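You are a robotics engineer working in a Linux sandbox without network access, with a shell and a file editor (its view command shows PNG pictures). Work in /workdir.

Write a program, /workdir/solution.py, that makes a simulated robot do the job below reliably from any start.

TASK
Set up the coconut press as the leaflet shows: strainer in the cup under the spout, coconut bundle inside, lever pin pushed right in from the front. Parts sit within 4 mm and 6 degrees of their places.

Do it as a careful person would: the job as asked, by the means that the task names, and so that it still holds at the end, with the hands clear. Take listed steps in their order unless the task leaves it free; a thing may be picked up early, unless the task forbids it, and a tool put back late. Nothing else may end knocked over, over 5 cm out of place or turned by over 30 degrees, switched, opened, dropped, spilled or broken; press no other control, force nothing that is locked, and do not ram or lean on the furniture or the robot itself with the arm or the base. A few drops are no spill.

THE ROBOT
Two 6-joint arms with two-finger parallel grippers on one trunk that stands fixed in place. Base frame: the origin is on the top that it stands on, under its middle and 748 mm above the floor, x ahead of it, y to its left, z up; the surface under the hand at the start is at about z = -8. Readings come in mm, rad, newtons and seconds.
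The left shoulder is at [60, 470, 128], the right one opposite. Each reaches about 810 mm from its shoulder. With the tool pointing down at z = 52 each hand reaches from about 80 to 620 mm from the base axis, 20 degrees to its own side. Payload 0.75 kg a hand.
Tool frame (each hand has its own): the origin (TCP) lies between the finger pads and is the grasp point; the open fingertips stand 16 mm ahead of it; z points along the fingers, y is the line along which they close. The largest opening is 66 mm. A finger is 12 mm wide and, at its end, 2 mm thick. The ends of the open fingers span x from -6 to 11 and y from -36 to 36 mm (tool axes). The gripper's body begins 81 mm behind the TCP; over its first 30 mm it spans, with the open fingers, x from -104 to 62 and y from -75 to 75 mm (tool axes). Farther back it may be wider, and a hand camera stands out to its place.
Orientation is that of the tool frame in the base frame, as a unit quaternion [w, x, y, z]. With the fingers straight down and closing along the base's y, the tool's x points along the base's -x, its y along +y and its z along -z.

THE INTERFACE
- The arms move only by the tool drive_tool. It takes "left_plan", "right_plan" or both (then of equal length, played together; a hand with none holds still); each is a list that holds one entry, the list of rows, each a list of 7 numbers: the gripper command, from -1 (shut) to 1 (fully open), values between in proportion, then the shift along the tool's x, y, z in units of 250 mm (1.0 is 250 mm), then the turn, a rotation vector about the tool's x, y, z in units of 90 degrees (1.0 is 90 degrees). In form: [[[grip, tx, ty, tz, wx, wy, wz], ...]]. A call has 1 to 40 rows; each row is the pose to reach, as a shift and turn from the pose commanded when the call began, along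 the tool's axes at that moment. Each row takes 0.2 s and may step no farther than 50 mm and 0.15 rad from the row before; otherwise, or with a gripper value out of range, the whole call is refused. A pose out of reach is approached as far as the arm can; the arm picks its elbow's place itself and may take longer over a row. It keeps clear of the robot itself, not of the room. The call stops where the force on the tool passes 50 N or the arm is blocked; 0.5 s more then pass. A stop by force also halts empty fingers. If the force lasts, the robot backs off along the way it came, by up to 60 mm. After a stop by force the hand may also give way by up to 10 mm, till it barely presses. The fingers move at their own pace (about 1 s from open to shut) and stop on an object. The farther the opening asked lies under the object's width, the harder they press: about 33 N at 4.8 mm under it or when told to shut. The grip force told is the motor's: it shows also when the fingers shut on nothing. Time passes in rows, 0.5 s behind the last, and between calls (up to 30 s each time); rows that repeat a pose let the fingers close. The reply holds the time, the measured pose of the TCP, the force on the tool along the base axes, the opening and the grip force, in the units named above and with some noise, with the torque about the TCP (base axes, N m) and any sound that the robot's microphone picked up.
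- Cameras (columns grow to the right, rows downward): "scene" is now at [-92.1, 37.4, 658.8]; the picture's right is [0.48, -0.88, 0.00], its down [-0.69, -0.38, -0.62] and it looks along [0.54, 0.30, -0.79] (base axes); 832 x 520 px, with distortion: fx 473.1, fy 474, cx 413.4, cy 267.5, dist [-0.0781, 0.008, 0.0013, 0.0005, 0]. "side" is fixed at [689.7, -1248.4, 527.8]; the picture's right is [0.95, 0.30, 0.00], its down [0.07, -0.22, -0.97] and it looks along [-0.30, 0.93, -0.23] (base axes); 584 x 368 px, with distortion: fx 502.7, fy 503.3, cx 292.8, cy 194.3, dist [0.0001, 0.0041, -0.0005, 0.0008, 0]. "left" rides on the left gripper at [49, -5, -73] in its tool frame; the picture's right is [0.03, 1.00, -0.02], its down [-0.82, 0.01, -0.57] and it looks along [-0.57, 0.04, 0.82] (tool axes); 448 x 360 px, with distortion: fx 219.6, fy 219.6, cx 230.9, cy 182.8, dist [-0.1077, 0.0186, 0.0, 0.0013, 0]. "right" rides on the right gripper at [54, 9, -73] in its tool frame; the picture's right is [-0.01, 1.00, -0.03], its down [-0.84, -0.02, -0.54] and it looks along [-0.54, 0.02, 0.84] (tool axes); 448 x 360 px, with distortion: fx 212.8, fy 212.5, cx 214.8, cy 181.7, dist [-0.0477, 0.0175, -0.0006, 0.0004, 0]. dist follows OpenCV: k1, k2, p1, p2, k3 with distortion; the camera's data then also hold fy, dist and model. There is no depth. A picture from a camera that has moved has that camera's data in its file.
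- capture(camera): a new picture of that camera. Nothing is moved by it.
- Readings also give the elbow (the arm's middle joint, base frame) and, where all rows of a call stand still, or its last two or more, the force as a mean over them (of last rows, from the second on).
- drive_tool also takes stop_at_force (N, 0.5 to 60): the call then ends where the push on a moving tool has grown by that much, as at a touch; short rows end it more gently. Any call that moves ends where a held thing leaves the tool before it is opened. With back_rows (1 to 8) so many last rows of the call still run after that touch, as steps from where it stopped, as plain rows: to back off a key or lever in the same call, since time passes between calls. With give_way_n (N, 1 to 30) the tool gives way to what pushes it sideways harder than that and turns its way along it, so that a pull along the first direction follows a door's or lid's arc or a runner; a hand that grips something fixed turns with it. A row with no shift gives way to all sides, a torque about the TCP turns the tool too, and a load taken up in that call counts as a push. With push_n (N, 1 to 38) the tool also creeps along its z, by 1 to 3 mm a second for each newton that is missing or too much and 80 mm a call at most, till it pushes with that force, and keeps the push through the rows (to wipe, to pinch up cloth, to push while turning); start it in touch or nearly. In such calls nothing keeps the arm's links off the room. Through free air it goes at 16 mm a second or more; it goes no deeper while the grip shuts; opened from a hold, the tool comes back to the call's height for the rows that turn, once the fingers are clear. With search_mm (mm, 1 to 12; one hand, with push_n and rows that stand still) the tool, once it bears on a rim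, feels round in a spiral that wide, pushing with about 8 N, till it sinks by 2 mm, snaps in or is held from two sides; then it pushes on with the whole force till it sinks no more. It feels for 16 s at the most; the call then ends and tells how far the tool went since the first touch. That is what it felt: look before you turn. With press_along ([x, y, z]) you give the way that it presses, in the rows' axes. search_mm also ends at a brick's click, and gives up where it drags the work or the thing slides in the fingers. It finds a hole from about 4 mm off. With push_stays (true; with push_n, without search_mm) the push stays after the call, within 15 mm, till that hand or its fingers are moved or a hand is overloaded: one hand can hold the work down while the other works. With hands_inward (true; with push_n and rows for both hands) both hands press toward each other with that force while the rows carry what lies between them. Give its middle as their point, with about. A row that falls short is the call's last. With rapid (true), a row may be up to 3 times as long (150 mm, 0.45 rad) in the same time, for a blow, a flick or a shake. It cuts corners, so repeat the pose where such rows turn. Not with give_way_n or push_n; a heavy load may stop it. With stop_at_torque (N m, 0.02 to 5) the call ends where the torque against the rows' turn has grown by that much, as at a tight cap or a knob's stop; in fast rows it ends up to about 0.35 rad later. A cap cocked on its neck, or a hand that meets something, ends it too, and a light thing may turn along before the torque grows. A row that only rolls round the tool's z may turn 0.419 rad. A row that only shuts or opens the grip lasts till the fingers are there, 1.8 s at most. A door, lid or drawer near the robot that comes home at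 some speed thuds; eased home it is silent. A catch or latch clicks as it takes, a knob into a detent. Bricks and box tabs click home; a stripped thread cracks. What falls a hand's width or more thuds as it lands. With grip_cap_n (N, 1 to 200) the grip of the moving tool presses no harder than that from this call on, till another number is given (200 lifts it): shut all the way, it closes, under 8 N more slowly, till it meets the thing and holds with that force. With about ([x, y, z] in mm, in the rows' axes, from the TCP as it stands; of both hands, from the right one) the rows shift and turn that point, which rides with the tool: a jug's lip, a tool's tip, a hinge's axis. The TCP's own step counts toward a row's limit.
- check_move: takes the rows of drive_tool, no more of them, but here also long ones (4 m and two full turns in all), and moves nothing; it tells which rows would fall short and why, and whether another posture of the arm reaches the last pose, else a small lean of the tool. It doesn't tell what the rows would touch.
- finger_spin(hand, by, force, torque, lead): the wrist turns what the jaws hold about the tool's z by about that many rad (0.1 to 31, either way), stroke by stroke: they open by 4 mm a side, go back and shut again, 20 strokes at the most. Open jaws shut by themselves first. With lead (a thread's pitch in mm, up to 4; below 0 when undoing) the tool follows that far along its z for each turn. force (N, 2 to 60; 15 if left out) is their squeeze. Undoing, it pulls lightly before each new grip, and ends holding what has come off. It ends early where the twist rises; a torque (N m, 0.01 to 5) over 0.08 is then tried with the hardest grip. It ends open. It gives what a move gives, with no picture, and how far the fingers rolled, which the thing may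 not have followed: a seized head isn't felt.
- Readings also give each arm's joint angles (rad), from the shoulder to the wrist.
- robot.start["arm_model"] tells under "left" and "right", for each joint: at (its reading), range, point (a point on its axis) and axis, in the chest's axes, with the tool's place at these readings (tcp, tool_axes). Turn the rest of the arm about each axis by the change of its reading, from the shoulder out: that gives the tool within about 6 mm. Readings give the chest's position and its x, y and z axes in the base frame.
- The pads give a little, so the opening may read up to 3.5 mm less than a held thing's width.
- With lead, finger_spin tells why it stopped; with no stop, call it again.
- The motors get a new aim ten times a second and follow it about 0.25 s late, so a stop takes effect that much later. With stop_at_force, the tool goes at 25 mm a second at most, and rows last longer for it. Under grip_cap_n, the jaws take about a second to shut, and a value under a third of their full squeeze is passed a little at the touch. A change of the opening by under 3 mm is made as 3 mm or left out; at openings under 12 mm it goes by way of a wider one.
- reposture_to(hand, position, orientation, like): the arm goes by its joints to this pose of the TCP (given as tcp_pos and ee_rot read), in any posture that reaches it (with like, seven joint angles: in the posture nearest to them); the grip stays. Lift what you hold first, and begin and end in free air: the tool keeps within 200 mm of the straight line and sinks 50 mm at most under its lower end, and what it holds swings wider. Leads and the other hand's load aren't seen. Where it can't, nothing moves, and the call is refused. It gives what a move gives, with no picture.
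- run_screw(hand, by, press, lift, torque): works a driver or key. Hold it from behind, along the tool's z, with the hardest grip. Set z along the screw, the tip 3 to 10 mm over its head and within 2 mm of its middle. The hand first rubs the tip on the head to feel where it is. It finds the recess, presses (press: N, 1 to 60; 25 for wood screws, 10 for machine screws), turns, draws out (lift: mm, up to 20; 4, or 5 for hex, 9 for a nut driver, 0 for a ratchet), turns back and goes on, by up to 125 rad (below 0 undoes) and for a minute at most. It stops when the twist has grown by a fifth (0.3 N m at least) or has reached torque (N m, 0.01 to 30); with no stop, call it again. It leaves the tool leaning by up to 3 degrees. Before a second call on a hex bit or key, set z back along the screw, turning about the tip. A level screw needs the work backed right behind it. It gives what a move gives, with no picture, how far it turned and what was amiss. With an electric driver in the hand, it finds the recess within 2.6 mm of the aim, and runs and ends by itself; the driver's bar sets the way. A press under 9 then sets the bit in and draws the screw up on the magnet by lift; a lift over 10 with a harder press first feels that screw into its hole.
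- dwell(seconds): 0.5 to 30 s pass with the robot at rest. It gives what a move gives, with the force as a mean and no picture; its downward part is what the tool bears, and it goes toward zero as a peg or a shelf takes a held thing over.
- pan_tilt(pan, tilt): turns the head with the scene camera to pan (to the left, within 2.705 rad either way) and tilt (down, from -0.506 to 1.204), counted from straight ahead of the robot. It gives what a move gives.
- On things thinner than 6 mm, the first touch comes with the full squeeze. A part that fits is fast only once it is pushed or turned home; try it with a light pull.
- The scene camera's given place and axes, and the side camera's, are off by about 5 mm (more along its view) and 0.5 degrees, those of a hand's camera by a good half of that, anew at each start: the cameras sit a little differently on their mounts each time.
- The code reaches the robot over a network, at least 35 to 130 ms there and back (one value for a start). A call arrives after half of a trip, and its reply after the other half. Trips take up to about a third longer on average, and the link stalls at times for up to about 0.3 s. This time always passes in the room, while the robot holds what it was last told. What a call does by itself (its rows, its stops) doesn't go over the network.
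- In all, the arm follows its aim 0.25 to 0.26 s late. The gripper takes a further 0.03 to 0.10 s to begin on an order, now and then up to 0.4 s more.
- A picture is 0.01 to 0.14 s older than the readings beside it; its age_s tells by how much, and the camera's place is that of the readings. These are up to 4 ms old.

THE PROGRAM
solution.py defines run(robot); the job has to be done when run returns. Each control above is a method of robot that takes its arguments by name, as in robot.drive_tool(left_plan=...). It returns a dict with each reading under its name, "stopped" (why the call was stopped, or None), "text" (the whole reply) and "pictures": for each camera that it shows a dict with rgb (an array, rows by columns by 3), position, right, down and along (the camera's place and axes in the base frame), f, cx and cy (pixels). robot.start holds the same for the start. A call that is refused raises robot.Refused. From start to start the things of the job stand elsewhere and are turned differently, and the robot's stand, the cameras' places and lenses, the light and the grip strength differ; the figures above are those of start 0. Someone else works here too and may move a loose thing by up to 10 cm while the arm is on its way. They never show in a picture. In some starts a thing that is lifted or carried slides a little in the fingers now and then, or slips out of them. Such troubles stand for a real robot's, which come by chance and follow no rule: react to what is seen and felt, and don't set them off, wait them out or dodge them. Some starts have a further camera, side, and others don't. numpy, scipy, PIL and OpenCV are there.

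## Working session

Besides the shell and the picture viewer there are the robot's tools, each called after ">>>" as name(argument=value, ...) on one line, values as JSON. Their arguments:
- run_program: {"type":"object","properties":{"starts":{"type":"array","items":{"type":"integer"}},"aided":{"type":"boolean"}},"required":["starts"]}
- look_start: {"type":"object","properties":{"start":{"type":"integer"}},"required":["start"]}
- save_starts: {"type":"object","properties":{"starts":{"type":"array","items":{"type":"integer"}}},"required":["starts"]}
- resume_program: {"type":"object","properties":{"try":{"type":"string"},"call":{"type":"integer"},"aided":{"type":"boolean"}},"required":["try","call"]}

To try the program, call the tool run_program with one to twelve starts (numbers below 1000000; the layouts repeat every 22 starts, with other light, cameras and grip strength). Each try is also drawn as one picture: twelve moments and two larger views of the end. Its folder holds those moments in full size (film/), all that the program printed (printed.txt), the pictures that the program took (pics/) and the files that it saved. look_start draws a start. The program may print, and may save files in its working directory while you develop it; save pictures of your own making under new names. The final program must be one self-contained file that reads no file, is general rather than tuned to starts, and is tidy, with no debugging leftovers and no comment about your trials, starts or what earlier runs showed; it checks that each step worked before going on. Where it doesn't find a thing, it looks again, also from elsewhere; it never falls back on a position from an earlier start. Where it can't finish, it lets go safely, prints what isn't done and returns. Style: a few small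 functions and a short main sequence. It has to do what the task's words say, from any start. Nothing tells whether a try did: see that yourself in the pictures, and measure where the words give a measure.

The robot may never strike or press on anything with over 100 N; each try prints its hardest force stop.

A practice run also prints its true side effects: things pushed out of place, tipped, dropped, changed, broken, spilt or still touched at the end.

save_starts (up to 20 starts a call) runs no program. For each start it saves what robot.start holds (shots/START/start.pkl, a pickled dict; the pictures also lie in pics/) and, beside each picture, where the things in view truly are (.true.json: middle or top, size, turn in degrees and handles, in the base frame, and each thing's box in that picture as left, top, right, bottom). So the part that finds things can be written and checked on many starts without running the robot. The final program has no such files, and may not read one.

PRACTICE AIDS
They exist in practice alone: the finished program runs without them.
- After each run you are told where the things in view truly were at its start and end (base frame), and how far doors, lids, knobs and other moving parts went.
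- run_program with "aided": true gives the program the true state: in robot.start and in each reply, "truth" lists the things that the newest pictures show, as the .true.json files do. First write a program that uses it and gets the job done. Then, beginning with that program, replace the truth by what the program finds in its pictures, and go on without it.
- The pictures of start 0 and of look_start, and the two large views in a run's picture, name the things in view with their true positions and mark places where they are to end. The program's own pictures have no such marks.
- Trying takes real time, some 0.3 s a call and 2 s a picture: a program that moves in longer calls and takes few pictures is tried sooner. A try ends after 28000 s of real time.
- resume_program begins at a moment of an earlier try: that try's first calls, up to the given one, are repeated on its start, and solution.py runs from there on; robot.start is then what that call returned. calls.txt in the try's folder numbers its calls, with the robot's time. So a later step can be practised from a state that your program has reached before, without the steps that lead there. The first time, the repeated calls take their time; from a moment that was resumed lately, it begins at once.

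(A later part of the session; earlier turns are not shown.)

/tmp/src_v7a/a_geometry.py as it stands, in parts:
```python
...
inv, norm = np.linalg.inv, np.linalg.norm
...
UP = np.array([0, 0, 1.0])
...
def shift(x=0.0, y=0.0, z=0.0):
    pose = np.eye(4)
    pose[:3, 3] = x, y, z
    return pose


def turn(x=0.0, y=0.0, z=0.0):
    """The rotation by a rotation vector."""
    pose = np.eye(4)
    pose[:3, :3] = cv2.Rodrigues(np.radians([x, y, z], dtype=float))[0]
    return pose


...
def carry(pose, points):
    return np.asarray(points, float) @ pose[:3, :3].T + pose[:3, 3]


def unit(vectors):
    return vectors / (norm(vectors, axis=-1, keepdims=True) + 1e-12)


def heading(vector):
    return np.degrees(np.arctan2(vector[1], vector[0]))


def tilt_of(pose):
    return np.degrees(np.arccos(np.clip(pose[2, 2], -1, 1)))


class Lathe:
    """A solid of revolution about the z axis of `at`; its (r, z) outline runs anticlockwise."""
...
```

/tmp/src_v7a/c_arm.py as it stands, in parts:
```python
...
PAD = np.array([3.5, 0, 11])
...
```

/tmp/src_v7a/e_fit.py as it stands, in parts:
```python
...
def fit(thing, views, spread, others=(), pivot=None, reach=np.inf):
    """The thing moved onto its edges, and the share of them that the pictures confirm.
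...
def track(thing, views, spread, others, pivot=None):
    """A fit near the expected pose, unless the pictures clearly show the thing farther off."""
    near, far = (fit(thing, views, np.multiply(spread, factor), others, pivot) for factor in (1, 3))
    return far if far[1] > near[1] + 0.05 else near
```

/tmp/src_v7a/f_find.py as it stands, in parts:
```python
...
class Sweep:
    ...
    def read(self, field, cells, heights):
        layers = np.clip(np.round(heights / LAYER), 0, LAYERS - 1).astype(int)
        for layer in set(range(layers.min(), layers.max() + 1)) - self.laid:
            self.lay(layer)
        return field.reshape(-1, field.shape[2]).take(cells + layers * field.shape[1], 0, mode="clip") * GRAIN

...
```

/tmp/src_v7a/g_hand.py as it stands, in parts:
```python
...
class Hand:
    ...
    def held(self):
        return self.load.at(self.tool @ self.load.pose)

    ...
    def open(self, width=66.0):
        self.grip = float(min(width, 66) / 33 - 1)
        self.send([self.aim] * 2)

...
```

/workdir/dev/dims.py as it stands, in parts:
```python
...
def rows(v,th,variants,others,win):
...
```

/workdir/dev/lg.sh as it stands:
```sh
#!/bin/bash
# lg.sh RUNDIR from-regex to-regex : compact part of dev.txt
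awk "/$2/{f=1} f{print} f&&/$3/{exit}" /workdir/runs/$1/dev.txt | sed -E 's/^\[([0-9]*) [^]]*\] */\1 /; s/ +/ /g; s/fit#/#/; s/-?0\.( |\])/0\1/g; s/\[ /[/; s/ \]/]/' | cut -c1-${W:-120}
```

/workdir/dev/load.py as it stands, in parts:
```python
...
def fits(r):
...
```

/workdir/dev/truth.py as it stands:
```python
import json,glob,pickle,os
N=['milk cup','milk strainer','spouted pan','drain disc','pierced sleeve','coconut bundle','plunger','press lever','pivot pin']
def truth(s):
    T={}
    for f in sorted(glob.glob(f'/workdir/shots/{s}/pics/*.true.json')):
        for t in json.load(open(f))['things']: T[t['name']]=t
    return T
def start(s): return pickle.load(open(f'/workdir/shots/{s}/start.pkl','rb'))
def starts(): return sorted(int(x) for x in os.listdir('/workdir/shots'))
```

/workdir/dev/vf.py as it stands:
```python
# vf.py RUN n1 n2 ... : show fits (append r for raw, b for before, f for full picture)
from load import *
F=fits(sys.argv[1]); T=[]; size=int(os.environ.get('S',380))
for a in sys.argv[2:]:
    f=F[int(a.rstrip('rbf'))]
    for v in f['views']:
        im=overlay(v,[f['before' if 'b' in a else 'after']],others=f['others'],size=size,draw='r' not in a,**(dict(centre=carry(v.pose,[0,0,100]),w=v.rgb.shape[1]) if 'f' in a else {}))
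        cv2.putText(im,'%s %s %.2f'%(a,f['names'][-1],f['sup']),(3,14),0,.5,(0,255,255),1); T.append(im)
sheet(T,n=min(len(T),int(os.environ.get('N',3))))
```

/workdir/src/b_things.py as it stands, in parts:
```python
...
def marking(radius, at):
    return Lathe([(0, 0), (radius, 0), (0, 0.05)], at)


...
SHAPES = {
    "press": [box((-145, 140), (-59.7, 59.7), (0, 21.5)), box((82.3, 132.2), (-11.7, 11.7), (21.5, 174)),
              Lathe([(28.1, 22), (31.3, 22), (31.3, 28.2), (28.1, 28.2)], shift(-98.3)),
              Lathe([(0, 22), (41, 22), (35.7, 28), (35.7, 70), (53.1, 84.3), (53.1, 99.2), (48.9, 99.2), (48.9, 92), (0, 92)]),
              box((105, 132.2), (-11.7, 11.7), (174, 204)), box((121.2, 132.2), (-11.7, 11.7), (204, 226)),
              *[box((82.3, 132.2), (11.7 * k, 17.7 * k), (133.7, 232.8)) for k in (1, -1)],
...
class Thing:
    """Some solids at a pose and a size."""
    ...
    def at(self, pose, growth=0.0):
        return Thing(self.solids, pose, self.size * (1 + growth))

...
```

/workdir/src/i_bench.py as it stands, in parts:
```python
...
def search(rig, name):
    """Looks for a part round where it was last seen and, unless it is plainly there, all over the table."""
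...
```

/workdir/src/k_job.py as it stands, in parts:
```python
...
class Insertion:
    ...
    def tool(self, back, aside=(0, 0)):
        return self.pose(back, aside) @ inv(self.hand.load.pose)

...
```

View /tmp/a.png

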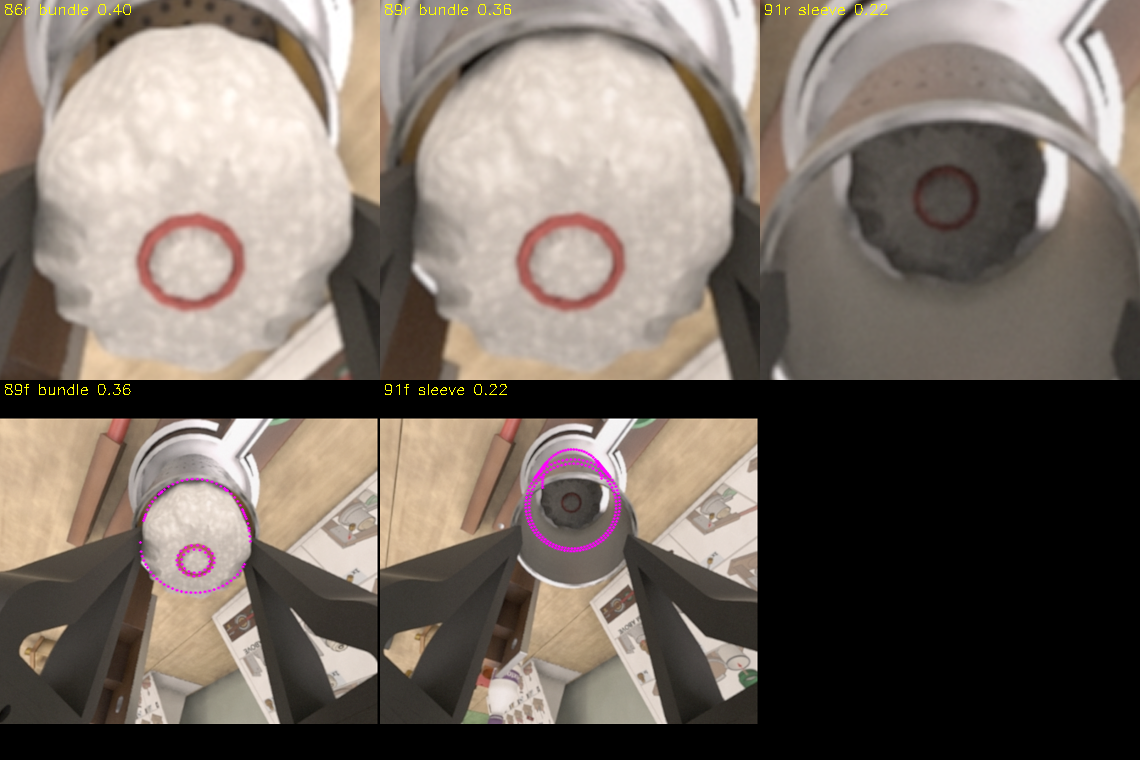

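```bash
cd /workdir/dev; python - <<'E'
from load import *
import glob
for r in sorted(glob.glob('../runs/03[123]_*')):
    F=fits(r.split('/')[-1]); ks=sorted(F); out=[]
    for a,b in zip(ks,ks[1:]):
        f,g=F[a],F[b]
        if f['names']==['bundle'] and len(f['views'])==1 and f['views'][0].camera=='left' and 'press' in g['names'] and 'sleeve' not in g['names']:
            out.append((a,b))
    print(r[-8:],out,end=' ')
E
sed -n 1,40p load.py | cut -c1-220
```

```text
start136 [(76, 77)] start137 [(83, 84)] start138 [(76, 77)] start139 [(136, 137)] start141 [(87, 88)] start142 [(83, 84)] start143 [(76, 77)] start145 [(85, 86)] start156 [(76, 77)] start157 [(78, 79)] start159 [(85, 86)] start160 [(76, 77)] start164 [(87, 88)] start165 [(76, 77)] start176 [(82, 83)] start177 [(89, 90)] start180 [(100, 101)] start183 [(86, 87)] start184 [(76, 77)] start185 [(85, 86)] start188 [(76, 77)] import os; os.environ["OPENBLAS_NUM_THREADS"]="1"
import glob,pickle,sys,time,os
sys.path.insert(0,'/workdir/dev')
for _f in sorted(glob.glob('/workdir/src/*.py')): exec(compile(open(_f).read(),_f,'exec'))
np.set_printoptions(precision=2,suppress=True,linewidth=170)
def sheet(t,f='/tmp/a.png',n=4):
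    t=list(t)
    while len(t)%n: t.append(t[0]*0)
    cv2.imwrite(f,np.vstack([np.hstack(t[i:i+n]) for i in range(0,len(t),n)]))
from truth import N,truth
PARTS9=['cup','strainer','pan','disc','sleeve','bundle','plunger','lever','pin']
def true_thing(k,t,size):
    c=np.array(t['centre'],float); th=Thing(SHAPES[k],turn(z=t['yaw']+(90 if k=='pin' else 0)),size); h=Thing(SHAPES[k],size=size).hull
    return th.at(shift(*(c-carry(th.pose,(h.min(0)+h.max(0))/2)))@th.pose)
def true_things(s):
    T=truth(s); size=max(T['press lever']['size'])/286
    return {k:true_thing(k,T[n],size) for k,n in zip(PARTS9,N) if n in T}
def overlay(v,things,centre=None,w=None,size=300,others=(),gamma=.75,pitch=2.5,robot=True,draw=True):
    X=np.vstack([t.edges(v.eye,pitch)[0] for t in things]); uv,ok=v.project(X); allu=uv[ok]
    uv=uv[v.sees(X,others) if robot else ok]
    if len(allu)==0 and centre is None: return np.zeros((size,size,3),np.uint8)
    c=(allu.min(0)+allu.max(0))/2 if centre is None else v.project(np.array(centre,float))[0]; w=w or np.ptp(allu,axis=0).max()+20; k=size/w*(1 if v.camera in('scene','side') else 1)
    im=cv2.warpAffine(v.rgb[:,:,::-1],np.array([[k,0,size/2-k*c[0]],[0,k,size/2-k*c[1]]]),(size,size),flags=cv2.INTER_CUBIC)
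    im=(255*(im/255.)**gamma).astype(np.uint8)
    if draw:
        for u in (uv-c)*k+size/2: cv2.circle(im,tuple((u*16).astype(int)),12,(255,0,255),-1,cv2.LINE_AA,4)
    return im
def rundir(r): return sorted(glob.glob(f'/workdir/runs/*{r}*' if '_' not in r else f'/workdir/runs/*{r}'))[-1]
def fits(r):
    f=open(rundir(r)+'/fits.pkl','rb'); out={}
    while True:
        try: n,before,after,sup,spread,pv,others,views=pickle.load(f)
        except EOFError: return out
        mk=lambda L:[Thing(SHAPES[k],p,s) for k,p,s in L]
        V=[]
        for cam,pic,pose,arms in views:
            v=View(cam,pic,None); v.pose=pose; v.tools={s:fr[2] for s,fr,w in arms}; v.widths={s:w for s,fr,w in arms}
            for s,fr,w in arms: v.robot_solids+=fingers(fr[2],w)+([] if s==cam else arm_solids(fr))
            V.append(v)
        one=lambda L:mk(L)[0] if len(L)==1 else Thing(mk(L))
```

```bash
cd /workdir; W=150 dev/lg.sh 033_start176 'TAKE bundle' 'TAKE plunger' | tail -27; echo; W=170 dev/lg.sh 033_start183 'TAKE pin' 'END' | tail -18
```

```text
316 #79 bundle 0.48 [2.7 -0.2 -2.3 0 0 0]
316 TB [337.0, 167.0, 188.0] tilt 1 sleeve [338.0, 164.0, 116.0] mine [338. 168.2 182.8] [335.4 169.6 117.5]
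316 #80 whole 0.56 [-0.1 1. -0.2 0 0 0.1]
316 #81 whole 0.67 [-1.1 -0.1 0.2 0 0 0]
321 settle 5 [0.1 -0.2 0.5]
329 creep 0.0 3,-5,8 4,-2,2 -2,-7,20 3,5,9 2,5,-6 1,-3,9 0,3,15 0,3,0 F [2. -2. 2.]
330 #82 bundle 0.42 [-1.7 0.1 2.1 0 0 0]
330 TB [332.0, 170.0, 158.0] tilt 14 sleeve [335.0, 167.0, 118.0] mine [334.1 171.2 155.5] [335.4 169.7 117.4]
330 bundle tool x [-0.8 0.6 -0.2]
335 creep -0.2 -0,-8,-1 -10,-2,-12 -3,-7,-15 -2,-8,3 F [0 0 -5.]
338 #83 whole 0.65 [0.3 1. 0 0 0 -0.2]
338 #84 sleeve 0.63 [-0.4 -3.1 0.4 0 0 0]
338 #85 bundle 0.31 [2.5 0.2 0 0 0 0]
338 TB [335.0, 166.0, 118.0] tilt 41 sleeve [335.0, 165.0, 116.0] mine [336.8 167. 112.4] [333.3 169.6 117.8]
338 bundle off [2.9 3.3 -0.4 0 0 0]
341 #86 sleeve 0.54 [-0.5 0.1 -0.1 0 0 0]
345 settle 2 [0.2 0.5 -0.4]
346 #87 sleeve 0.55 [0.2 0.1 -0.6 0 0 0]
352 creep 0.4 1,6,-2 4,3,4 5,3,6 6,1,-1 8,-2,19 8,-1,4 F [1. -1. 4.]
353 shut 1.2 25.0
354 settle 1 [-0.5 0.3 0.1]
358 creep 0.2 1,4,-4 4,1,15 0,-1,-2 F [-1. 0 -6.]
361 #88 whole 0.65 [0.7 0 0.7 0 0 0]
361 #89 sleeve 0.49 [-1.1 -0.2 0.1 0 0 0]
361 #90 bundle 0.35 [-1.5 0.3 0 0 0 0]
361 TB [336.0, 166.0, 118.0] tilt 41 sleeve [337.0, 166.0, 116.0] mine [335.4 170 112.8] [334.9 169.5 118.]
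361 TAKE plunger right effort 6.1 [220 -20] tilt 0 [45. 45. 56. 0 79. 45.]

606 #141 pin 0.54 [-0.2 -0.1 -0.6 -4.2 0.7 -0.8]
606 #142 whole 0.52 [-3.4 -1.6 0.1 0 0 0.4]
606 #143 whole 0.58 [-0.3 0 0.1 0 0 0]
607 settle 1 [3. -0.9 -0.4]
608 #144 pin 0.54 [0.3 0 -0.1 0.4 -0.4 0.3]
608 #145 whole 0.53 [0.4 0.8 0.3 0 0 0.1]
608 #146 whole 0.58 [-0.2 0.2 0 0 0 0]
616 settle 8 [0.6 0.4 0.5]
620 creep 0.6 -2,16,-6 8,-3,12 -15,-3,9 -5,11,5 F [-4. -10 -2.]
621 #147 pin 0.64 [0.1 0 -0.2 -0.6 1.2 -0.6]
630 creep -0.3 3,2,-10 0,-1,3 -6,3,9 10,-2,-3 -6,-3,-5 -6,-2,-11 -3,-0,0 -9,3,-7 3,1,-3 F [-4. -7. -4.]
631 #148 pin 0.68 [-0.4 0.1 0.2 0.2 0.1 -0.2]
635 creep 5.6 -22,5,8 -34,10,12 -27,11,9 -30,11,3 F [-1. 5. 3.]
639 creep 0.5 17,-2,27 12,0,27 -1,-3,-7 F [1. 2. -5.]
642 #149 whole 0.51 [0.3 -0.1 -0.2 0 0 0.1]
642 #150 pin 0.69 [-0.1 -0.5 -1.3 0.4 -2.1 0.3]
642 pin off [-1.9 0.7 -1.1 0.3 -1.8 0.1]
644 END
```

```bash
cd /workdir; W=150 dev/lg.sh 033_start176 'TAKE bundle' 'TAKE plunger' | head -15; echo; W=150 dev/lg.sh 033_start180 'TAKE bundle' 'TAKE plunger' | grep -v 'whole\|settle' | head -30; cd dev; N=4 S=330 python vf.py 033_start176 75 76 79 82 76r 79r 82r 85r
```

```text
291 TAKE bundle left effort 6.4 seat tilt 12 [-70 48. 52. -10 72. 53.]
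294 #73 bundle 0.41 [2.1 1.6 0 0 0 0]
294 TB [224.0, -92.0, 11.0] tilt 0 sleeve [338.0, 164.0, 116.0] mine [228.3 -84.6 13.9] [336.3 169.7 117.3]
299 settle 3 [0.3 0.6 -0.1]
300 #74 bundle 0.37 [0.2 0.1 0 0 0 0]
300 TB [224.0, -92.0, 11.0] tilt 0 sleeve [338.0, 164.0, 116.0] mine [228.5 -84.4 13.9] [336.3 169.7 117.3]
305 creep -1.1 15,5,28 2,-8,11 23,0,33 -11,15,-36 3,9,-14 F [-4. 12. 0]
306 shut 45.2 4.1
308 #75 bundle 0.37 [4.4 -0.4 -8.1 0 0 0]
308 TB [225.0, -93.0, 52.0] tilt 0 sleeve [338.0, 164.0, 116.0] mine [225.3 -90 47.7] [336.3 169.7 117.3]
311 #76 bundle 0.42 [-0.1 0 0.1 0 0 0]
311 TB [333.0, 165.0, 198.0] tilt 1 sleeve [338.0, 164.0, 116.0] mine [332.4 167.9 195.4] [336.3 169.7 117.3]
311 #77 whole 0.59 [0.2 0.2 -0.2 0 0 0.2]
311 #78 whole 0.70 [-1.1 0.1 0.4 0 0 0]
315 settle 4 [0.7 0.5 2.2]

249 TAKE bundle left effort 7.6 seat tilt 12 [-72. 49. 50 12. 78. 106.]
253 #67 bundle 0.57 [-0.2 -0.2 0 0 0 0]
253 TB [290.0, -64.0, 18.0] tilt 0 sleeve [330.0, 134.0, 130.0] mine [289.8 -69.6 18.6] [331.4 128.9 129.2]
264 #68 bundle 0.45 [0.2 -0.3 0 0 0 0]
264 TB [290.0, -64.0, 18.0] tilt 0 sleeve [330.0, 134.0, 130.0] mine [290 -69.9 18.6] [331.4 128.9 129.2]
270 creep 0.5 2,1,-3 -0,5,13 -0,-11,20 4,-5,-7 5,-7,28 -1,2,5 F [4. -9. 0]
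271 shut 48.2 4.9
273 #69 bundle 0.34 [1. 0 -4.3 0 0 0]
273 TB [280.0, -66.0, 59.0] tilt 0 sleeve [330.0, 134.0, 130.0] mine [278.8 -71.1 57.1] [331.4 128.9 129.2]
276 #70 bundle 0.41 [-0.9 -0.5 -3.9 0 0 0]
276 TB [329.0, 133.0, 204.0] tilt 1 sleeve [330.0, 134.0, 130.0] mine [330.8 127.8 204.3] [331.4 128.9 129.2]
280 #73 bundle 0.43 [0.9 0.6 -3.2 0 0 0]
280 TB [330.0, 133.0, 199.0] tilt 1 sleeve [330.0, 134.0, 130.0] mine [331.5 127.5 196.] [331.6 128.3 129.8]
291 creep -2.9 4,-2,20 5,-1,19 -1,0,-9 3,-10,-11 0,-5,-7 -2,1,-29 F [6. -10 1.]
292 #76 bundle 0.56 [-2.4 0.2 8.4 0 0 0]
292 TB [329.0, 135.0, 169.0] tilt 0 sleeve [330.0, 134.0, 130.0] mine [331.7 131.2 174.3] [331.1 128.8 130.3]
292 NOTE peck bundle
295 creep -0.2 -8,3,-36 -7,5,38 -4,-2,2 F [-6. 8. -5.]
296 #77 bundle 0.49 [1. -0.1 -3.8 0 0 0]
296 TB [329.0, 135.0, 191.0] tilt 0 sleeve [330.0, 134.0, 130.0] mine [330.8 130.1 191.9] [331.1 128.8 130.3]
310 creep -2.0 6,8,14 1,-4,2 5,-9,-2 -2,3,-12 1,1,-11 -1,5,-20 F [5. -6. 1.]
311 #80 bundle 0.56 [-2.7 0 8. 0 0 0]
311 TB [329.0, 133.0, 164.0] tilt 0 sleeve [330.0, 134.0, 130.0] mine [332.2 131.2 173.8] [331.6 128.1 129.4]
311 NOTE peck bundle
314 creep -2.4 -0,-1,-18 -0,-5,20 -0,-1,24 F [-5. 8. -4.]
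315 #81 bundle 0.40 [0.9 0.1 -1.9 0 0 0]
315 TB [329.0, 133.0, 188.0] tilt 0 sleeve [330.0, 134.0, 130.0] mine [332. 130.3 195.] [331.6 128.1 129.4]
325 creep -0.6 5,-8,27 4,-5,20 -8,-5,16 -4,5,-1 6,0,-23 3,7,-22 3,7,-6 F [4. -6. 2.]
326 #84 bundle 0.46 [-2.2 -1.2 5.9 0 0 0]
326 TB [330.0, 131.0, 159.0] tilt 1 sleeve [330.0, 133.0, 130.0] mine [332.4 131.1 173.4] [331.4 128. 129.6]
```

View /tmp/a.png

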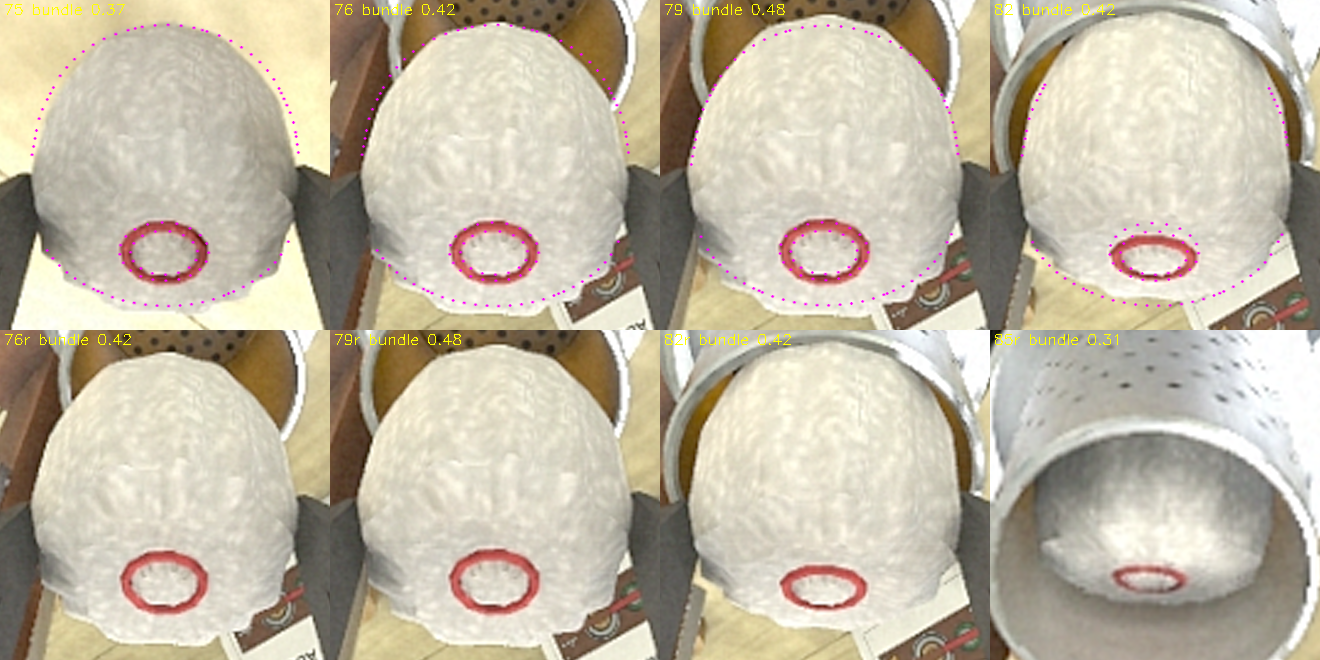

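```bash
cd /workdir/dev; cat > t13.py <<'E'
from load import *
import re
RING=SHAPES['bundle'][1:]
def strat(k,held,v,others,pivot):
    if k=='A': return held
    if k=='B': return fit(held,[v],(0,0.5,2),others,pivot)[0]
    ring=Thing(RING,held.pose,held.size)
    if k=='C': return held.at(fit(ring,[v],(0,1,2),(),pivot)[0].pose)
    if k=='D': return held.at(fit(ring,[v],(2,2,2),(),pivot)[0].pose)
R={k:[] for k in 'NABCD'}
for r in sorted(glob.glob('../runs/02[6-7]_*')+glob.glob('../runs/03[1-9]_*')):
    L=open(r+'/dev.txt').read().split('\n'); F=None
    idx=[i for i,l in enumerate(L) if 'TAKE bundle' in l and 'seat' in l]
    if not idx: continue
    i=idx[-1]; rows=[]; shut=False
    for j in range(i,len(L)):
        if ' shut ' in L[j]: shut=L[j].split('shut')[1]
        if 'tool x' in L[j] or ('creep' in L[j] and shut): break
        if shut and (m:=re.search(r'fit#(\d+) bundle',L[j])) and 'TB' in L[j+1]:
            a=np.array(re.findall(r'-?\d+\.?\d*',L[j+1].split('TB')[1]),float); rows.append((int(m[1]),a[:3]-a[4:7]+a[10:13],a[3]))
    if len(rows)<3: continue
    F=fits(r.split('/')[-1]); line=r[-3:]+' '+L[i].split('tilt')[1][:3]
    for k in R:
        f=F[rows[0][0]]; v=f['views'][0]; load=inv(v.tools[v.camera])@f['before'].pose; E=[]
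        for n,true,tilt in rows:
            f=F[n]; v=f['views'][0]; tool=v.tools[v.camera]; pivot=tool@shift(*PAD)@turn(y=-heading(load[::2,0]))
            h=f['after'] if k=='N' else strat(k,f['before'].at(tool@load),v,f['others'],pivot); load=inv(tool)@h.pose
            E.append((carry(h.frame,[0,0,22])-true)@np.c_[unit(tool[:3,0]*[1,1,0]),tool[:3,1],UP])
        e=np.mean(E[1:],0); R[k].append(e); line+='  %s %4.1f %4.1f %4.1f'%(k,*e)
    print(line,'t%d'%tilt)
for k in R: print(k,np.mean(R[k],0),np.std(R[k],0))
E
python t13.py
```

```text
123  12  N -1.8  0.1 -1.6  A -0.7 -0.9  2.7  B -0.7 -0.6  1.9  C -0.7 -0.1 -0.7  D  0.2 -0.2  0.2 t0
124  12  N -3.7  0.4 -4.0  A -1.5  0.2  4.4  B -1.5  0.0 -0.8  C -1.5  0.1 -1.0  D -1.1  0.0 -0.4 t0
125  35  N -3.8  0.0 -0.1  A -1.6  0.1  4.6  B -1.6  0.4  2.6  C -1.6  0.1  1.3  D -1.7  0.1  1.2 t0
126  0   N -1.3  1.1 -1.7  A  0.2  1.0  3.0  B  0.2  1.0  0.7  C  0.2  1.1  0.6  D -0.8  1.1 -0.9 t0
127  0   N -2.3  0.3 -2.4  A  0.6  0.1  7.1  B  0.6 -0.5 11.5  C  0.6 -0.7 15.3  D  2.8 -1.7  5.5 t1
128  0   N -1.3  0.8 -0.7  A  0.3 -0.1  1.0  B  0.3  0.5  1.5  C  0.3  0.5  1.5  D  0.1  0.5  1.1 t1
140  12  N -2.8 -0.1 -2.1  A  0.6 -0.6  3.5  B  0.6 -0.2  1.6  C  0.6 -0.2  1.5  D -0.5 -0.2  0.3 t0
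129  12  N -2.4  0.1 -0.0  A -2.8  0.6  3.7  B -2.8  0.2 -0.4  C -2.8  0.2 -0.5  D -3.1  0.3 -0.8 t0
132  0   N -2.5  0.8 -2.0  A  1.8  0.6 -0.2  B  1.8 -0.3  0.2  C  1.7  0.1  3.0  D  0.1  0.5  0.6 t0
135  24  N -4.2  0.2 -1.0  A -2.2  0.2  1.8  B -2.2 -0.2  1.1  C -2.2  0.5  0.3  D -6.5  0.1 -2.4 t0
136  12  N -1.5  0.3  0.4  A -0.7  0.9  2.0  B -0.7  0.6  2.6  C -0.7  0.0  2.6  D -1.5  0.3  0.5 t1
137  0   N -2.1  1.0 -2.2  A  0.1  0.9 -0.3  B  0.1  0.9  1.7  C  0.1  0.7  1.6  D -0.9  0.7  0.1 t0
138  24  N -6.3 -0.4 -3.6  A -1.3 -0.2  0.9  B -1.3  1.0  0.6  C -1.3 -0.2 -0.3  D -2.7 -0.2 -1.2 t0
139  0   N -2.1  0.0 -1.4  A -1.5  0.1  2.9  B -1.5 -0.1 -0.5  C -1.5 -0.1 -0.6  D -1.9 -0.0 -1.1 t1
141  12  N -3.3  0.0 -2.6  A -2.9 -0.9  4.0  B -2.8  0.0 -2.3  C -2.8 -0.0 -2.3  D -1.4  0.0 -0.9 t0
142  12  N -2.0  1.0 -0.5  A -0.3  0.4  1.9  B -0.3  0.8  3.5  C -0.3  0.8  3.4  D -1.2  0.8  1.1 t0
143  12  N -2.8  0.2 -1.4  A -2.4 -0.9  1.1  B -2.4  0.1 -1.0  C -2.4  0.2 -1.0  D -1.9  0.2 -0.5 t0
145  12  N -5.4 -0.6 -5.0  A -1.6 -0.3  3.1  B -1.6 -0.3 -0.7  C -1.6 -0.3 -0.7  D -2.4 -0.3 -1.4 t0
156  0   N -2.3  0.3 -0.8  A -1.5 -0.8  3.4  B -1.5 -0.1  3.2  C -1.5  0.3 -0.1  D -0.3  0.3  1.6 t0
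157  12  N -3.7  0.3 -2.0  A -1.8 -0.6  3.8  B -1.8 -1.4  1.1  C -1.8  0.2 -0.1  D -2.3  0.2 -0.6 t1
159  0   N -0.6 -0.1 -0.9  A  2.1  0.3  1.5  B  2.1  0.3  3.5  C  2.1 -0.2  3.6  D -0.2 -0.2 -0.3 t0
160  24  N -3.1 -0.5 -1.9  A -3.1 -1.4  0.2  B -3.1 -0.6 -1.9  C -3.1 -0.6 -1.9  D -1.4 -0.8 -0.5 t0
164  12  N -2.3  0.3 -2.3  A -0.1 -0.4  2.5  B -0.1 -0.6  3.4  C -0.1 -0.0  3.3  D -2.1  0.3 -2.1 t0
165  12  N -2.6  0.0 -1.9  A -2.7 -0.5  3.2  B -2.6  0.0 -1.9  C -2.6  0.1 -2.0  D -1.5 -0.0 -0.9 t0
176  12  N -4.1 -1.2 -3.4  A  1.6 -0.7  5.7  B  1.5 -0.4  1.6  C  1.6 -1.3  1.6  D -2.7 -1.1 -2.2 t1
177  0   N -1.3 -0.0 -1.4  A -1.9 -0.5 -2.6  B -1.9 -0.0 -2.0  C -1.9 -0.1 -1.9  D -0.3 -0.2 -0.2 t0
180  12  N  0.1  0.1  1.1  A  0.7  0.3 10.9  B  0.7 -0.3  3.2  C  0.7 -0.2  3.1  D  0.1  0.2  1.0 t1
183  0   N -1.5 -1.1 -0.9  A -1.7 -1.2  4.6  B -1.7 -1.0 -1.3  C -1.7 -1.1 -1.3  D -0.6 -1.3  0.5 t1
184  12  N -4.2 -0.6 -1.1  A -1.5 -1.5  2.6  B -1.5 -1.8  3.5  C -1.5 -0.4  1.0  D -1.8 -0.4  0.6 t0
185  0   N -1.3  0.3 -1.9  A -0.6  0.6  0.4  B -0.6  0.2 -0.9  C -0.6  0.2 -0.8  D -0.2  0.3 -0.2 t1
188  0   N -1.5 -0.1 -1.3  A  0.6 -1.1  4.4  B  0.6 -0.3  1.5  C  0.6 -0.3  1.5  D  0.1 -0.3  0.8 t0
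N [-2.58  0.09 -1.62] [1.36 0.52 1.25]
A [-0.83 -0.2   2.82] [1.4  0.69 2.44]
B [-0.83 -0.08  1.19] [1.4  0.63 2.61]
C [-0.83 -0.02  0.95] [1.4  0.5  3.14]
D [-1.2  -0.03 -0.05] [1.51 0.58 1.43]
```

```bash
cd /workdir/dev; python - <<'E'
s=open('t13.py').read()
a=s.index("def strat"); b=s.index("R={k")
s=s[:a]+'''def torus(r,t,z,n=12): return [Lathe([(r+t*np.cos(a),z+t*np.sin(a)) for a in np.radians(np.arange(0,360,360/n))])]
def strat(k,held,v,others,pivot):
    ring=Thing({'A':RING,'B':RING,'C':torus(7.1,1,40),'D':[marking(6,shift(z=40.3)),marking(8,shift(z=40.2))]}[k],held.pose,held.size)
    if k=='A': return held.at(track(ring,[v],(0,1,2),(),v.tools[v.camera])[0].pose)
    return held.at(track(ring,[v],(1.5,1,2),(),pivot)[0].pose)
'''+s[b:]
s=s.replace("'  %s %4.1f %4.1f %4.1f'%(k,*e)","'  %s %4.1f %4.1f'%(k,e[0],e[2])").replace("e=np.mean(E[1:],0)","e=E[-1]").replace("'NABCD'","'ABCD'")
open('t13.py','w').write(s)
E
python t13.py
```

```text
123  12  A -1.7 -1.8  B -0.0 -0.2  C  0.1  0.2  D  0.9  0.7 t0
124  12  A -3.2 -2.8  B -1.4 -0.9  C -1.3 -0.7  D -0.6 -0.1 t0
125  35  A -4.4 -0.5  B -1.6  0.5  C -3.7 -0.2  D -0.3  1.0 t0
126  0   A -0.6  0.5  B -1.7 -1.2  C -1.7 -1.0  D -1.0 -0.1 t0
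127  0   A  0.7  1.4  B -1.7 -2.3  C -2.0 -2.5  D -1.2 -1.5 t1
128  0   A -0.3  1.6  B -0.5  1.3  C -0.6  1.2  D  0.1  2.1 t1
140  12  A  0.7  0.7  B  0.1  0.1  C -0.4 -0.2  D  0.9  1.0 t0
129  12  A -4.5 -2.3  B -3.7 -1.6  C -4.1 -1.8  D -2.7 -0.7 t0
132  0   A  1.1  3.4  B -0.5  1.1  C -0.6  1.2  D  0.2  2.0 t0
135  24  A -3.0 -0.9  B -6.7 -3.3  C -6.9 -3.0  D -5.6 -2.7 t0
136  12  A -0.4  3.1  B -1.1  1.2  C -1.2  1.2  D -0.7  2.3 t1
137  0   A -0.3  1.7  B -1.3  0.2  C -1.5  0.2  D -0.7  1.0 t0
138  24  A -2.1 -1.2  B -2.7 -1.6  C -3.7 -2.0  D -1.9 -1.2 t0
139  0   A -1.3 -0.2  B -1.7 -0.7  C -1.8 -0.7  D -1.1  0.2 t1
141  12  A -4.3 -3.9  B -1.2 -1.2  C -1.4 -1.2  D -0.6 -0.4 t0
142  12  A -0.5  3.6  B -1.1  2.0  C -1.2  2.1  D -0.7  3.0 t0
143  12  A -3.4 -2.0  B -2.5 -1.0  C -2.9 -1.2  D -1.5 -0.1 t0
145  12  A -2.5 -2.2  B -2.2 -1.8  C -2.4 -1.8  D -1.3 -1.0 t0
156  0   A -1.7 -0.2  B -0.4  1.6  C -0.6  1.5  D  0.1  2.5 t0
157  12  A -2.4 -2.0  B -1.9 -1.5  C -2.1 -1.5  D -1.0 -0.7 t1
159  0   A  2.3  3.7  B  0.0 -0.0  C -0.1 -0.0  D  0.7  1.0 t0
160  24  A -4.7 -2.2  B -1.4  0.4  C -3.0 -0.5  D -0.5  1.1 t0
164  12  A  0.6  3.3  B -1.5 -2.4  C -1.5 -2.0  D -1.1 -1.5 t0
165  12  A -3.5 -3.0  B -1.0 -0.9  C -1.3 -1.0  D -0.1 -0.0 t0
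176  12  A  0.4  0.4  B -2.8 -2.5  C -2.8 -2.2  D -1.9 -1.6 t1
177  0   A -1.9 -1.1  B -0.3  0.6  C -0.3  0.8  D  0.4  1.5 t0
180  12  A  2.2  6.0  B  0.5  0.2  C  0.5  0.4  D  0.9  1.8 t1
183  0   A -1.2 -1.5  B -0.1  0.4  C -0.1  0.5  D  0.5  1.3 t1
184  12  A -1.9  1.0  B -1.9  1.0  C -1.4  1.8  D -1.1  1.8 t0
185  0   A -0.8 -0.6  B -0.4 -0.1  C -0.6 -0.2  D  0.2  0.9 t1
188  0   A -0.0  1.2  B -0.5  0.5  C -0.5  0.8  D  0.3  1.6 t0
A [-1.38 -0.08  0.11] [1.89 0.6  2.35]
B [-1.39 -0.06 -0.39] [1.36 0.54 1.3 ]
C [-1.65 -0.05 -0.38] [1.51 0.53 1.32]
D [-0.66 -0.1   0.49] [1.27 0.54 1.39]
```

```bash
cd /workdir/dev; cat > t14.py <<'E'
from load import *
import re
print('run  landed(true-rel-end-ref)  mine | after centring true, mine | final')
for r in sorted(glob.glob('../runs/03[1-9]_*')):
    L=open(r+'/dev.txt').read().split('\n')
    i=[i for i,l in enumerate(L) if 'tool x' in l]
    if not i: continue
    rows=[]
    for j in range(i[-1],len(L)):
        if 'TAKE' in L[j]: break
        if (m:=re.search(r'fit#(\d+) bundle (\S+)',L[j])) and 'TB' in L[j+1]:
            a=np.array(re.findall(r'-?\d+\.?\d*',L[j+1].split('TB')[1]),float); rows.append('#%s %s t%d true-rel-sleeve %s mine %s'%(m[1],m[2],a[3],a[:2]-a[4:6],a[7:9]-a[10:12]))
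    T=[l for l in L if 'TRUE' in l][0]
    print(r[-3:],' | '.join(rows).replace('true-rel-sleeve ',''),re.search(r'slee\S+',T)[0],re.search(r'bund\S+',T)[0])
E
python t14.py
```

```text
run  landed(true-rel-end-ref)  mine | after centring true, mine | final
136 #79 0.48 t0 [2. 0.] mine [ 1.2 -0.7] | #84 0.46 t0 [ 2. -3.] mine [ 1.5 -1.8] | #89 0.46 t0 [ 2. -2.] mine [ 1.8 -2.4] slee(0.0,-0.4,-0.0) bund(2.0,1.7,0.4)
137 #86 0.50 t0 [-1.  2.] mine [-1.3  1.6] | #91 0.50 t0 [0. 2.] mine [-0.3  1.8] slee(1.4,0.8,0.1) bund(-0.8,-1.0,0.6)
138 #79 0.52 t0 [-1.  3.] mine [-1.8  3.1] | #84 0.53 t0 [-1.  3.] mine [-1.5  2.2] slee(0.4,1.1,-0.0) bund(-0.5,-1.0,0.1)
139 #139 0.57 t0 [-2.  1.] mine [-1.5  1.4] slee(0.7,0.6,0.5) bund(-0.2,-0.5,-0.3)
141 #90 0.50 t0 [1. 3.] mine [1.4 3.3] | #95 0.52 t0 [1. 3.] mine [0.4 3.6] slee(0.2,-0.2,-0.0) bund(-2.8,-0.4,0.4)
142 #86 0.52 t0 [0. 1.] mine [-0.8  0.5] | #91 0.48 t0 [3. 0.] mine [2.5 0.2] slee(-0.5,-2.1,0.4) bund(-0.7,0.9,0.2)
143 #79 0.59 t0 [-1.  2.] mine [-1.3  2.3] slee(0.8,-0.3,-0.0) bund(-2.2,-0.0,0.1)
145 #88 0.48 t0 [-2.  2.] mine [-2.6  2.7] | #93 0.55 t0 [-2.  3.] mine [-2.6  2.9] | #98 0.54 t0 [-1.  1.] mine [-0.9  1.4] slee(0.3,-0.4,0.0) bund(-0.7,-0.5,0.6)
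156 #79 0.53 t0 [-2.  1.] mine [-2.   1.6] slee(0.3,0.9,0.2) bund(-0.6,-1.2,0.5)
157 #81 0.51 t0 [-3.  1.] mine [-3.4  1.7] | #86 0.51 t0 [-3.  1.] mine [-3.8  0.6] slee(-0.3,1.1,0.2) bund(-0.9,-2.9,-0.0)
159 #88 0.48 t0 [-1.  1.] mine [-2.   1.5] | #93 0.44 t0 [1. 0.] mine [0.7 0.9] slee(-0.3,-0.5,0.1) bund(-0.3,-0.5,0.6)
160 #79 0.52 t0 [ 0. -3.] mine [-0.7 -2.6] | #84 0.47 t0 [-1. -3.] mine [-0.9 -2.9] slee(-1.0,-0.3,-0.0) bund(3.1,-1.0,0.1)
164 #90 0.44 t0 [-2. -3.] mine [-2.3 -3. ] | #95 0.46 t0 [-2. -3.] mine [-1.5 -2.1] slee(-0.3,-0.8,0.4) bund(2.8,-2.6,0.2)
165 #79 0.49 t0 [ 0. -3.] mine [-0.4 -3. ] | #84 0.51 t0 [ 1. -3.] mine [ 0.8 -2.5] slee(-0.8,-0.4,-0.0) bund(2.3,0.3,0.1)
176 #85 0.31 t41 [0. 1.] mine [ 3.5 -2.6] | #90 0.35 t41 [-1.  0.] mine [0.5 0.5] slee(-1.5,-0.6,-0.0) bund(-3.7,-2.4,0.1)
177  slee(1.2,1.2,-0.3 bund(1.0,-0.8,-0.0)
180 #103 0.52 t0 [-2. -3.] mine [-2.  -3.1] | #108 0.46 t0 [-2. -3.] mine [-1.7 -2.1] slee(-0.8,0.9,-0.0) bund(2.3,-1.0,0.4)
183 #89 0.53 t0 [-2.  0.] mine [-2.2 -0.3] | #94 0.56 t0 [-3.  0.] mine [-3.5  0.5] slee(8.8,-0.9,-3.1) bund(9.1,-3.9,-3.8)
184 #79 0.47 t0 [-1.  3.] mine [-1.7  3.2] | #84 0.50 t0 [-3.  2.] mine [-2.2  2.3] slee(0.2,1.6,0.6) bund(-2.0,-1.3,-0.2)
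185 #88 0.50 t0 [-2.  2.] mine [-2.1  2. ] slee(0.9,1.1,-0.0) bund(-0.9,-2.0,0.4)
188 #79 0.53 t0 [-1.  1.] mine [-1.4  1.1] slee(0.6,0.2,0.3) bund(-1.3,-0.9,0.5)
```

```bash
cd /workdir/dev; python - <<'E'
s=open('t13.py').read()
a=s.index("def torus"); b=s.index("R={k")
s=s[:a]+'''def strat(k,held,v,others,pivot):
    ring=Thing([marking(6,shift(z=40.3)),marking(8,shift(z=40.2))],held.pose,held.size)
    t,s=track(ring,[v],(1.5,1,2,0,{'A':0,'B':3}[k]),(),pivot); S.append(s); return held.at(t.pose)
S=[]
'''+s[b:]
s=s.replace("'ABCD'","'AB'").replace(" or ('creep' in L[j] and shut)","").replace("'  %s %4.1f %4.1f'%(k,e[0],e[2])","'  %s %4.1f %4.1f | %4.1f %4.1f t%.0f sup %.2f'%(k,E[2][0],E[2][2],e[0],e[2],tilt_of(h.pose),min(S[-4:]))")
open('t13.py','w').write(s)
E
python t13.py
```

```text
123  12  A  0.9  0.8 |  0.6  0.7 t0 sup 0.65  B -1.7 -0.3 | -2.0 -0.4 t5 sup 0.80 t0
124  12  A -0.5 -0.0 |  0.9  0.4 t0 sup 0.68  B -3.2 -1.3 | -1.9 -1.0 t5 sup 0.81 t0
125  35  A -0.3  1.0 | -1.0  0.8 t0 sup 0.56  B -3.4  0.3 | -4.4  0.2 t4 sup 0.72 t0
126  0   A -1.0 -0.1 | -0.8 -1.4 t0 sup 0.69  B -5.0 -2.4 | -4.9 -3.6 t9 sup 0.84 t0
127  0   A -1.1 -1.3 | -1.7 -0.7 t0 sup 0.63  B -6.3 -4.3 | -6.9 -3.7 t10 sup 0.85 t1
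128  0   A  0.1  2.2 | -0.7  3.2 t0 sup 0.79  B -1.6  1.1 | -2.5  2.1 t4 sup 0.85 t0
140  12  A  0.9  0.9 |  0.9  0.9 t0 sup 0.74  B -1.7 -0.5 | -1.7 -0.5 t4 sup 0.83 t0
129  12  A -2.8 -0.7 | -2.4 -0.2 t0 sup 0.69  B -7.1 -3.0 | -6.9 -2.6 t6 sup 0.86 t0
132  0   A  0.2  2.0 |  0.7  1.6 t1 sup 0.78  B -1.9  0.8 | -1.4  0.4 t4 sup 0.85 t0
135  24  A -5.4 -2.5 | -5.2 -2.8 t0 sup 0.63  B -9.1 -3.4 | -8.9 -3.6 t5 sup 0.81 t1
136  12  A -0.8  2.1 |  1.3  2.3 t0 sup 0.70  B -4.4  0.9 | -2.5  1.0 t11 sup 0.83 t1
137  0   A -0.7  1.0 | -0.6  1.7 t0 sup 0.68  B -3.9 -0.6 | -3.9  0.1 t7 sup 0.82 t0
138  24  A -1.8 -1.1 |  2.1 -0.1 t0 sup 0.66  B -5.8 -2.4 | -2.0 -1.4 t5 sup 0.82 t0
139  0   A -1.1  0.2 | -1.3  0.8 t0 sup 0.73  B -4.4 -1.8 | -4.7 -1.1 t7 sup 0.86 t1
141  12  A -0.6 -0.4 |  0.4  0.0 t0 sup 0.66  B -3.8 -2.1 | -2.8 -1.7 t5 sup 0.83 t1
142  12  A -0.7  3.0 |  0.1  2.2 t0 sup 0.73  B -3.7  1.7 | -3.0  0.8 t7 sup 0.83 t0
143  12  A -1.5 -0.1 | -1.5  0.4 t0 sup 0.74  B -4.3 -1.6 | -4.4 -1.2 t4 sup 0.85 t0
145  12  A -1.2 -1.0 |  0.6  0.4 t0 sup 0.66  B -4.6 -2.5 | -2.8 -1.0 t5 sup 0.80 t0
156  0   A  0.2  2.7 |  1.0  2.2 t0 sup 0.80  B -1.7  1.4 | -1.0  0.9 t4 sup 0.85 t0
157  12  A -1.1 -0.8 | -0.3 -1.5 t0 sup 0.68  B -3.9 -1.8 | -3.1 -2.5 t4 sup 0.80 t1
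159  0   A  0.7  1.1 | -0.2  0.4 t0 sup 0.63  B -3.3 -1.1 | -4.2 -1.8 t8 sup 0.82 t0
160  24  A -0.6  1.0 |  0.2 -0.3 t0 sup 0.71  B -3.6 -0.3 | -2.8 -1.6 t4 sup 0.83 t0
164  12  A -1.0 -0.9 |  0.1 -1.8 t0 sup 0.54  B -6.7 -1.7 | -6.1 -2.4 t17 sup 0.77 t0
165  12  A -0.4 -0.3 | -0.7  0.1 t0 sup 0.66  B -3.3 -1.6 | -3.7 -1.3 t5 sup 0.80 t1
176  12  A -1.8 -1.5 | -3.1 -0.6 t0 sup 0.62  B -5.3 -3.1 | -2.1 -0.8 t9 sup 0.77 t14
177  0   A  0.4  1.6 |  0.5  0.8 t0 sup 0.64  B -2.8 -0.1 | -2.8 -0.8 t7 sup 0.83 t0
180  12  A  0.8  1.5 | -3.2  1.1 t0 sup 0.67  B -2.9  0.3 | -7.5  0.1 t13 sup 0.78 t0
183  0   A  0.5  1.3 |  0.1  1.4 t0 sup 0.81  B -1.4  0.2 | -1.8  0.3 t4 sup 0.86 t1
184  12  A -1.0  1.8 |  0.7  0.8 t0 sup 0.66  B -4.2  0.6 | -2.4 -0.4 t6 sup 0.78 t0
185  0   A  0.2  1.0 | -0.3  0.3 t0 sup 0.72  B -2.8 -0.8 | -3.4 -1.4 t6 sup 0.83 t0
188  0   A  0.3  1.6 |  0.9  1.9 t0 sup 0.74  B -2.4  0.2 | -1.9  0.3 t5 sup 0.85 t0
A [-0.38  0.07  0.48] [1.5  0.53 1.28]
B [-3.56  0.14 -0.93] [1.91 0.55 1.39]
```

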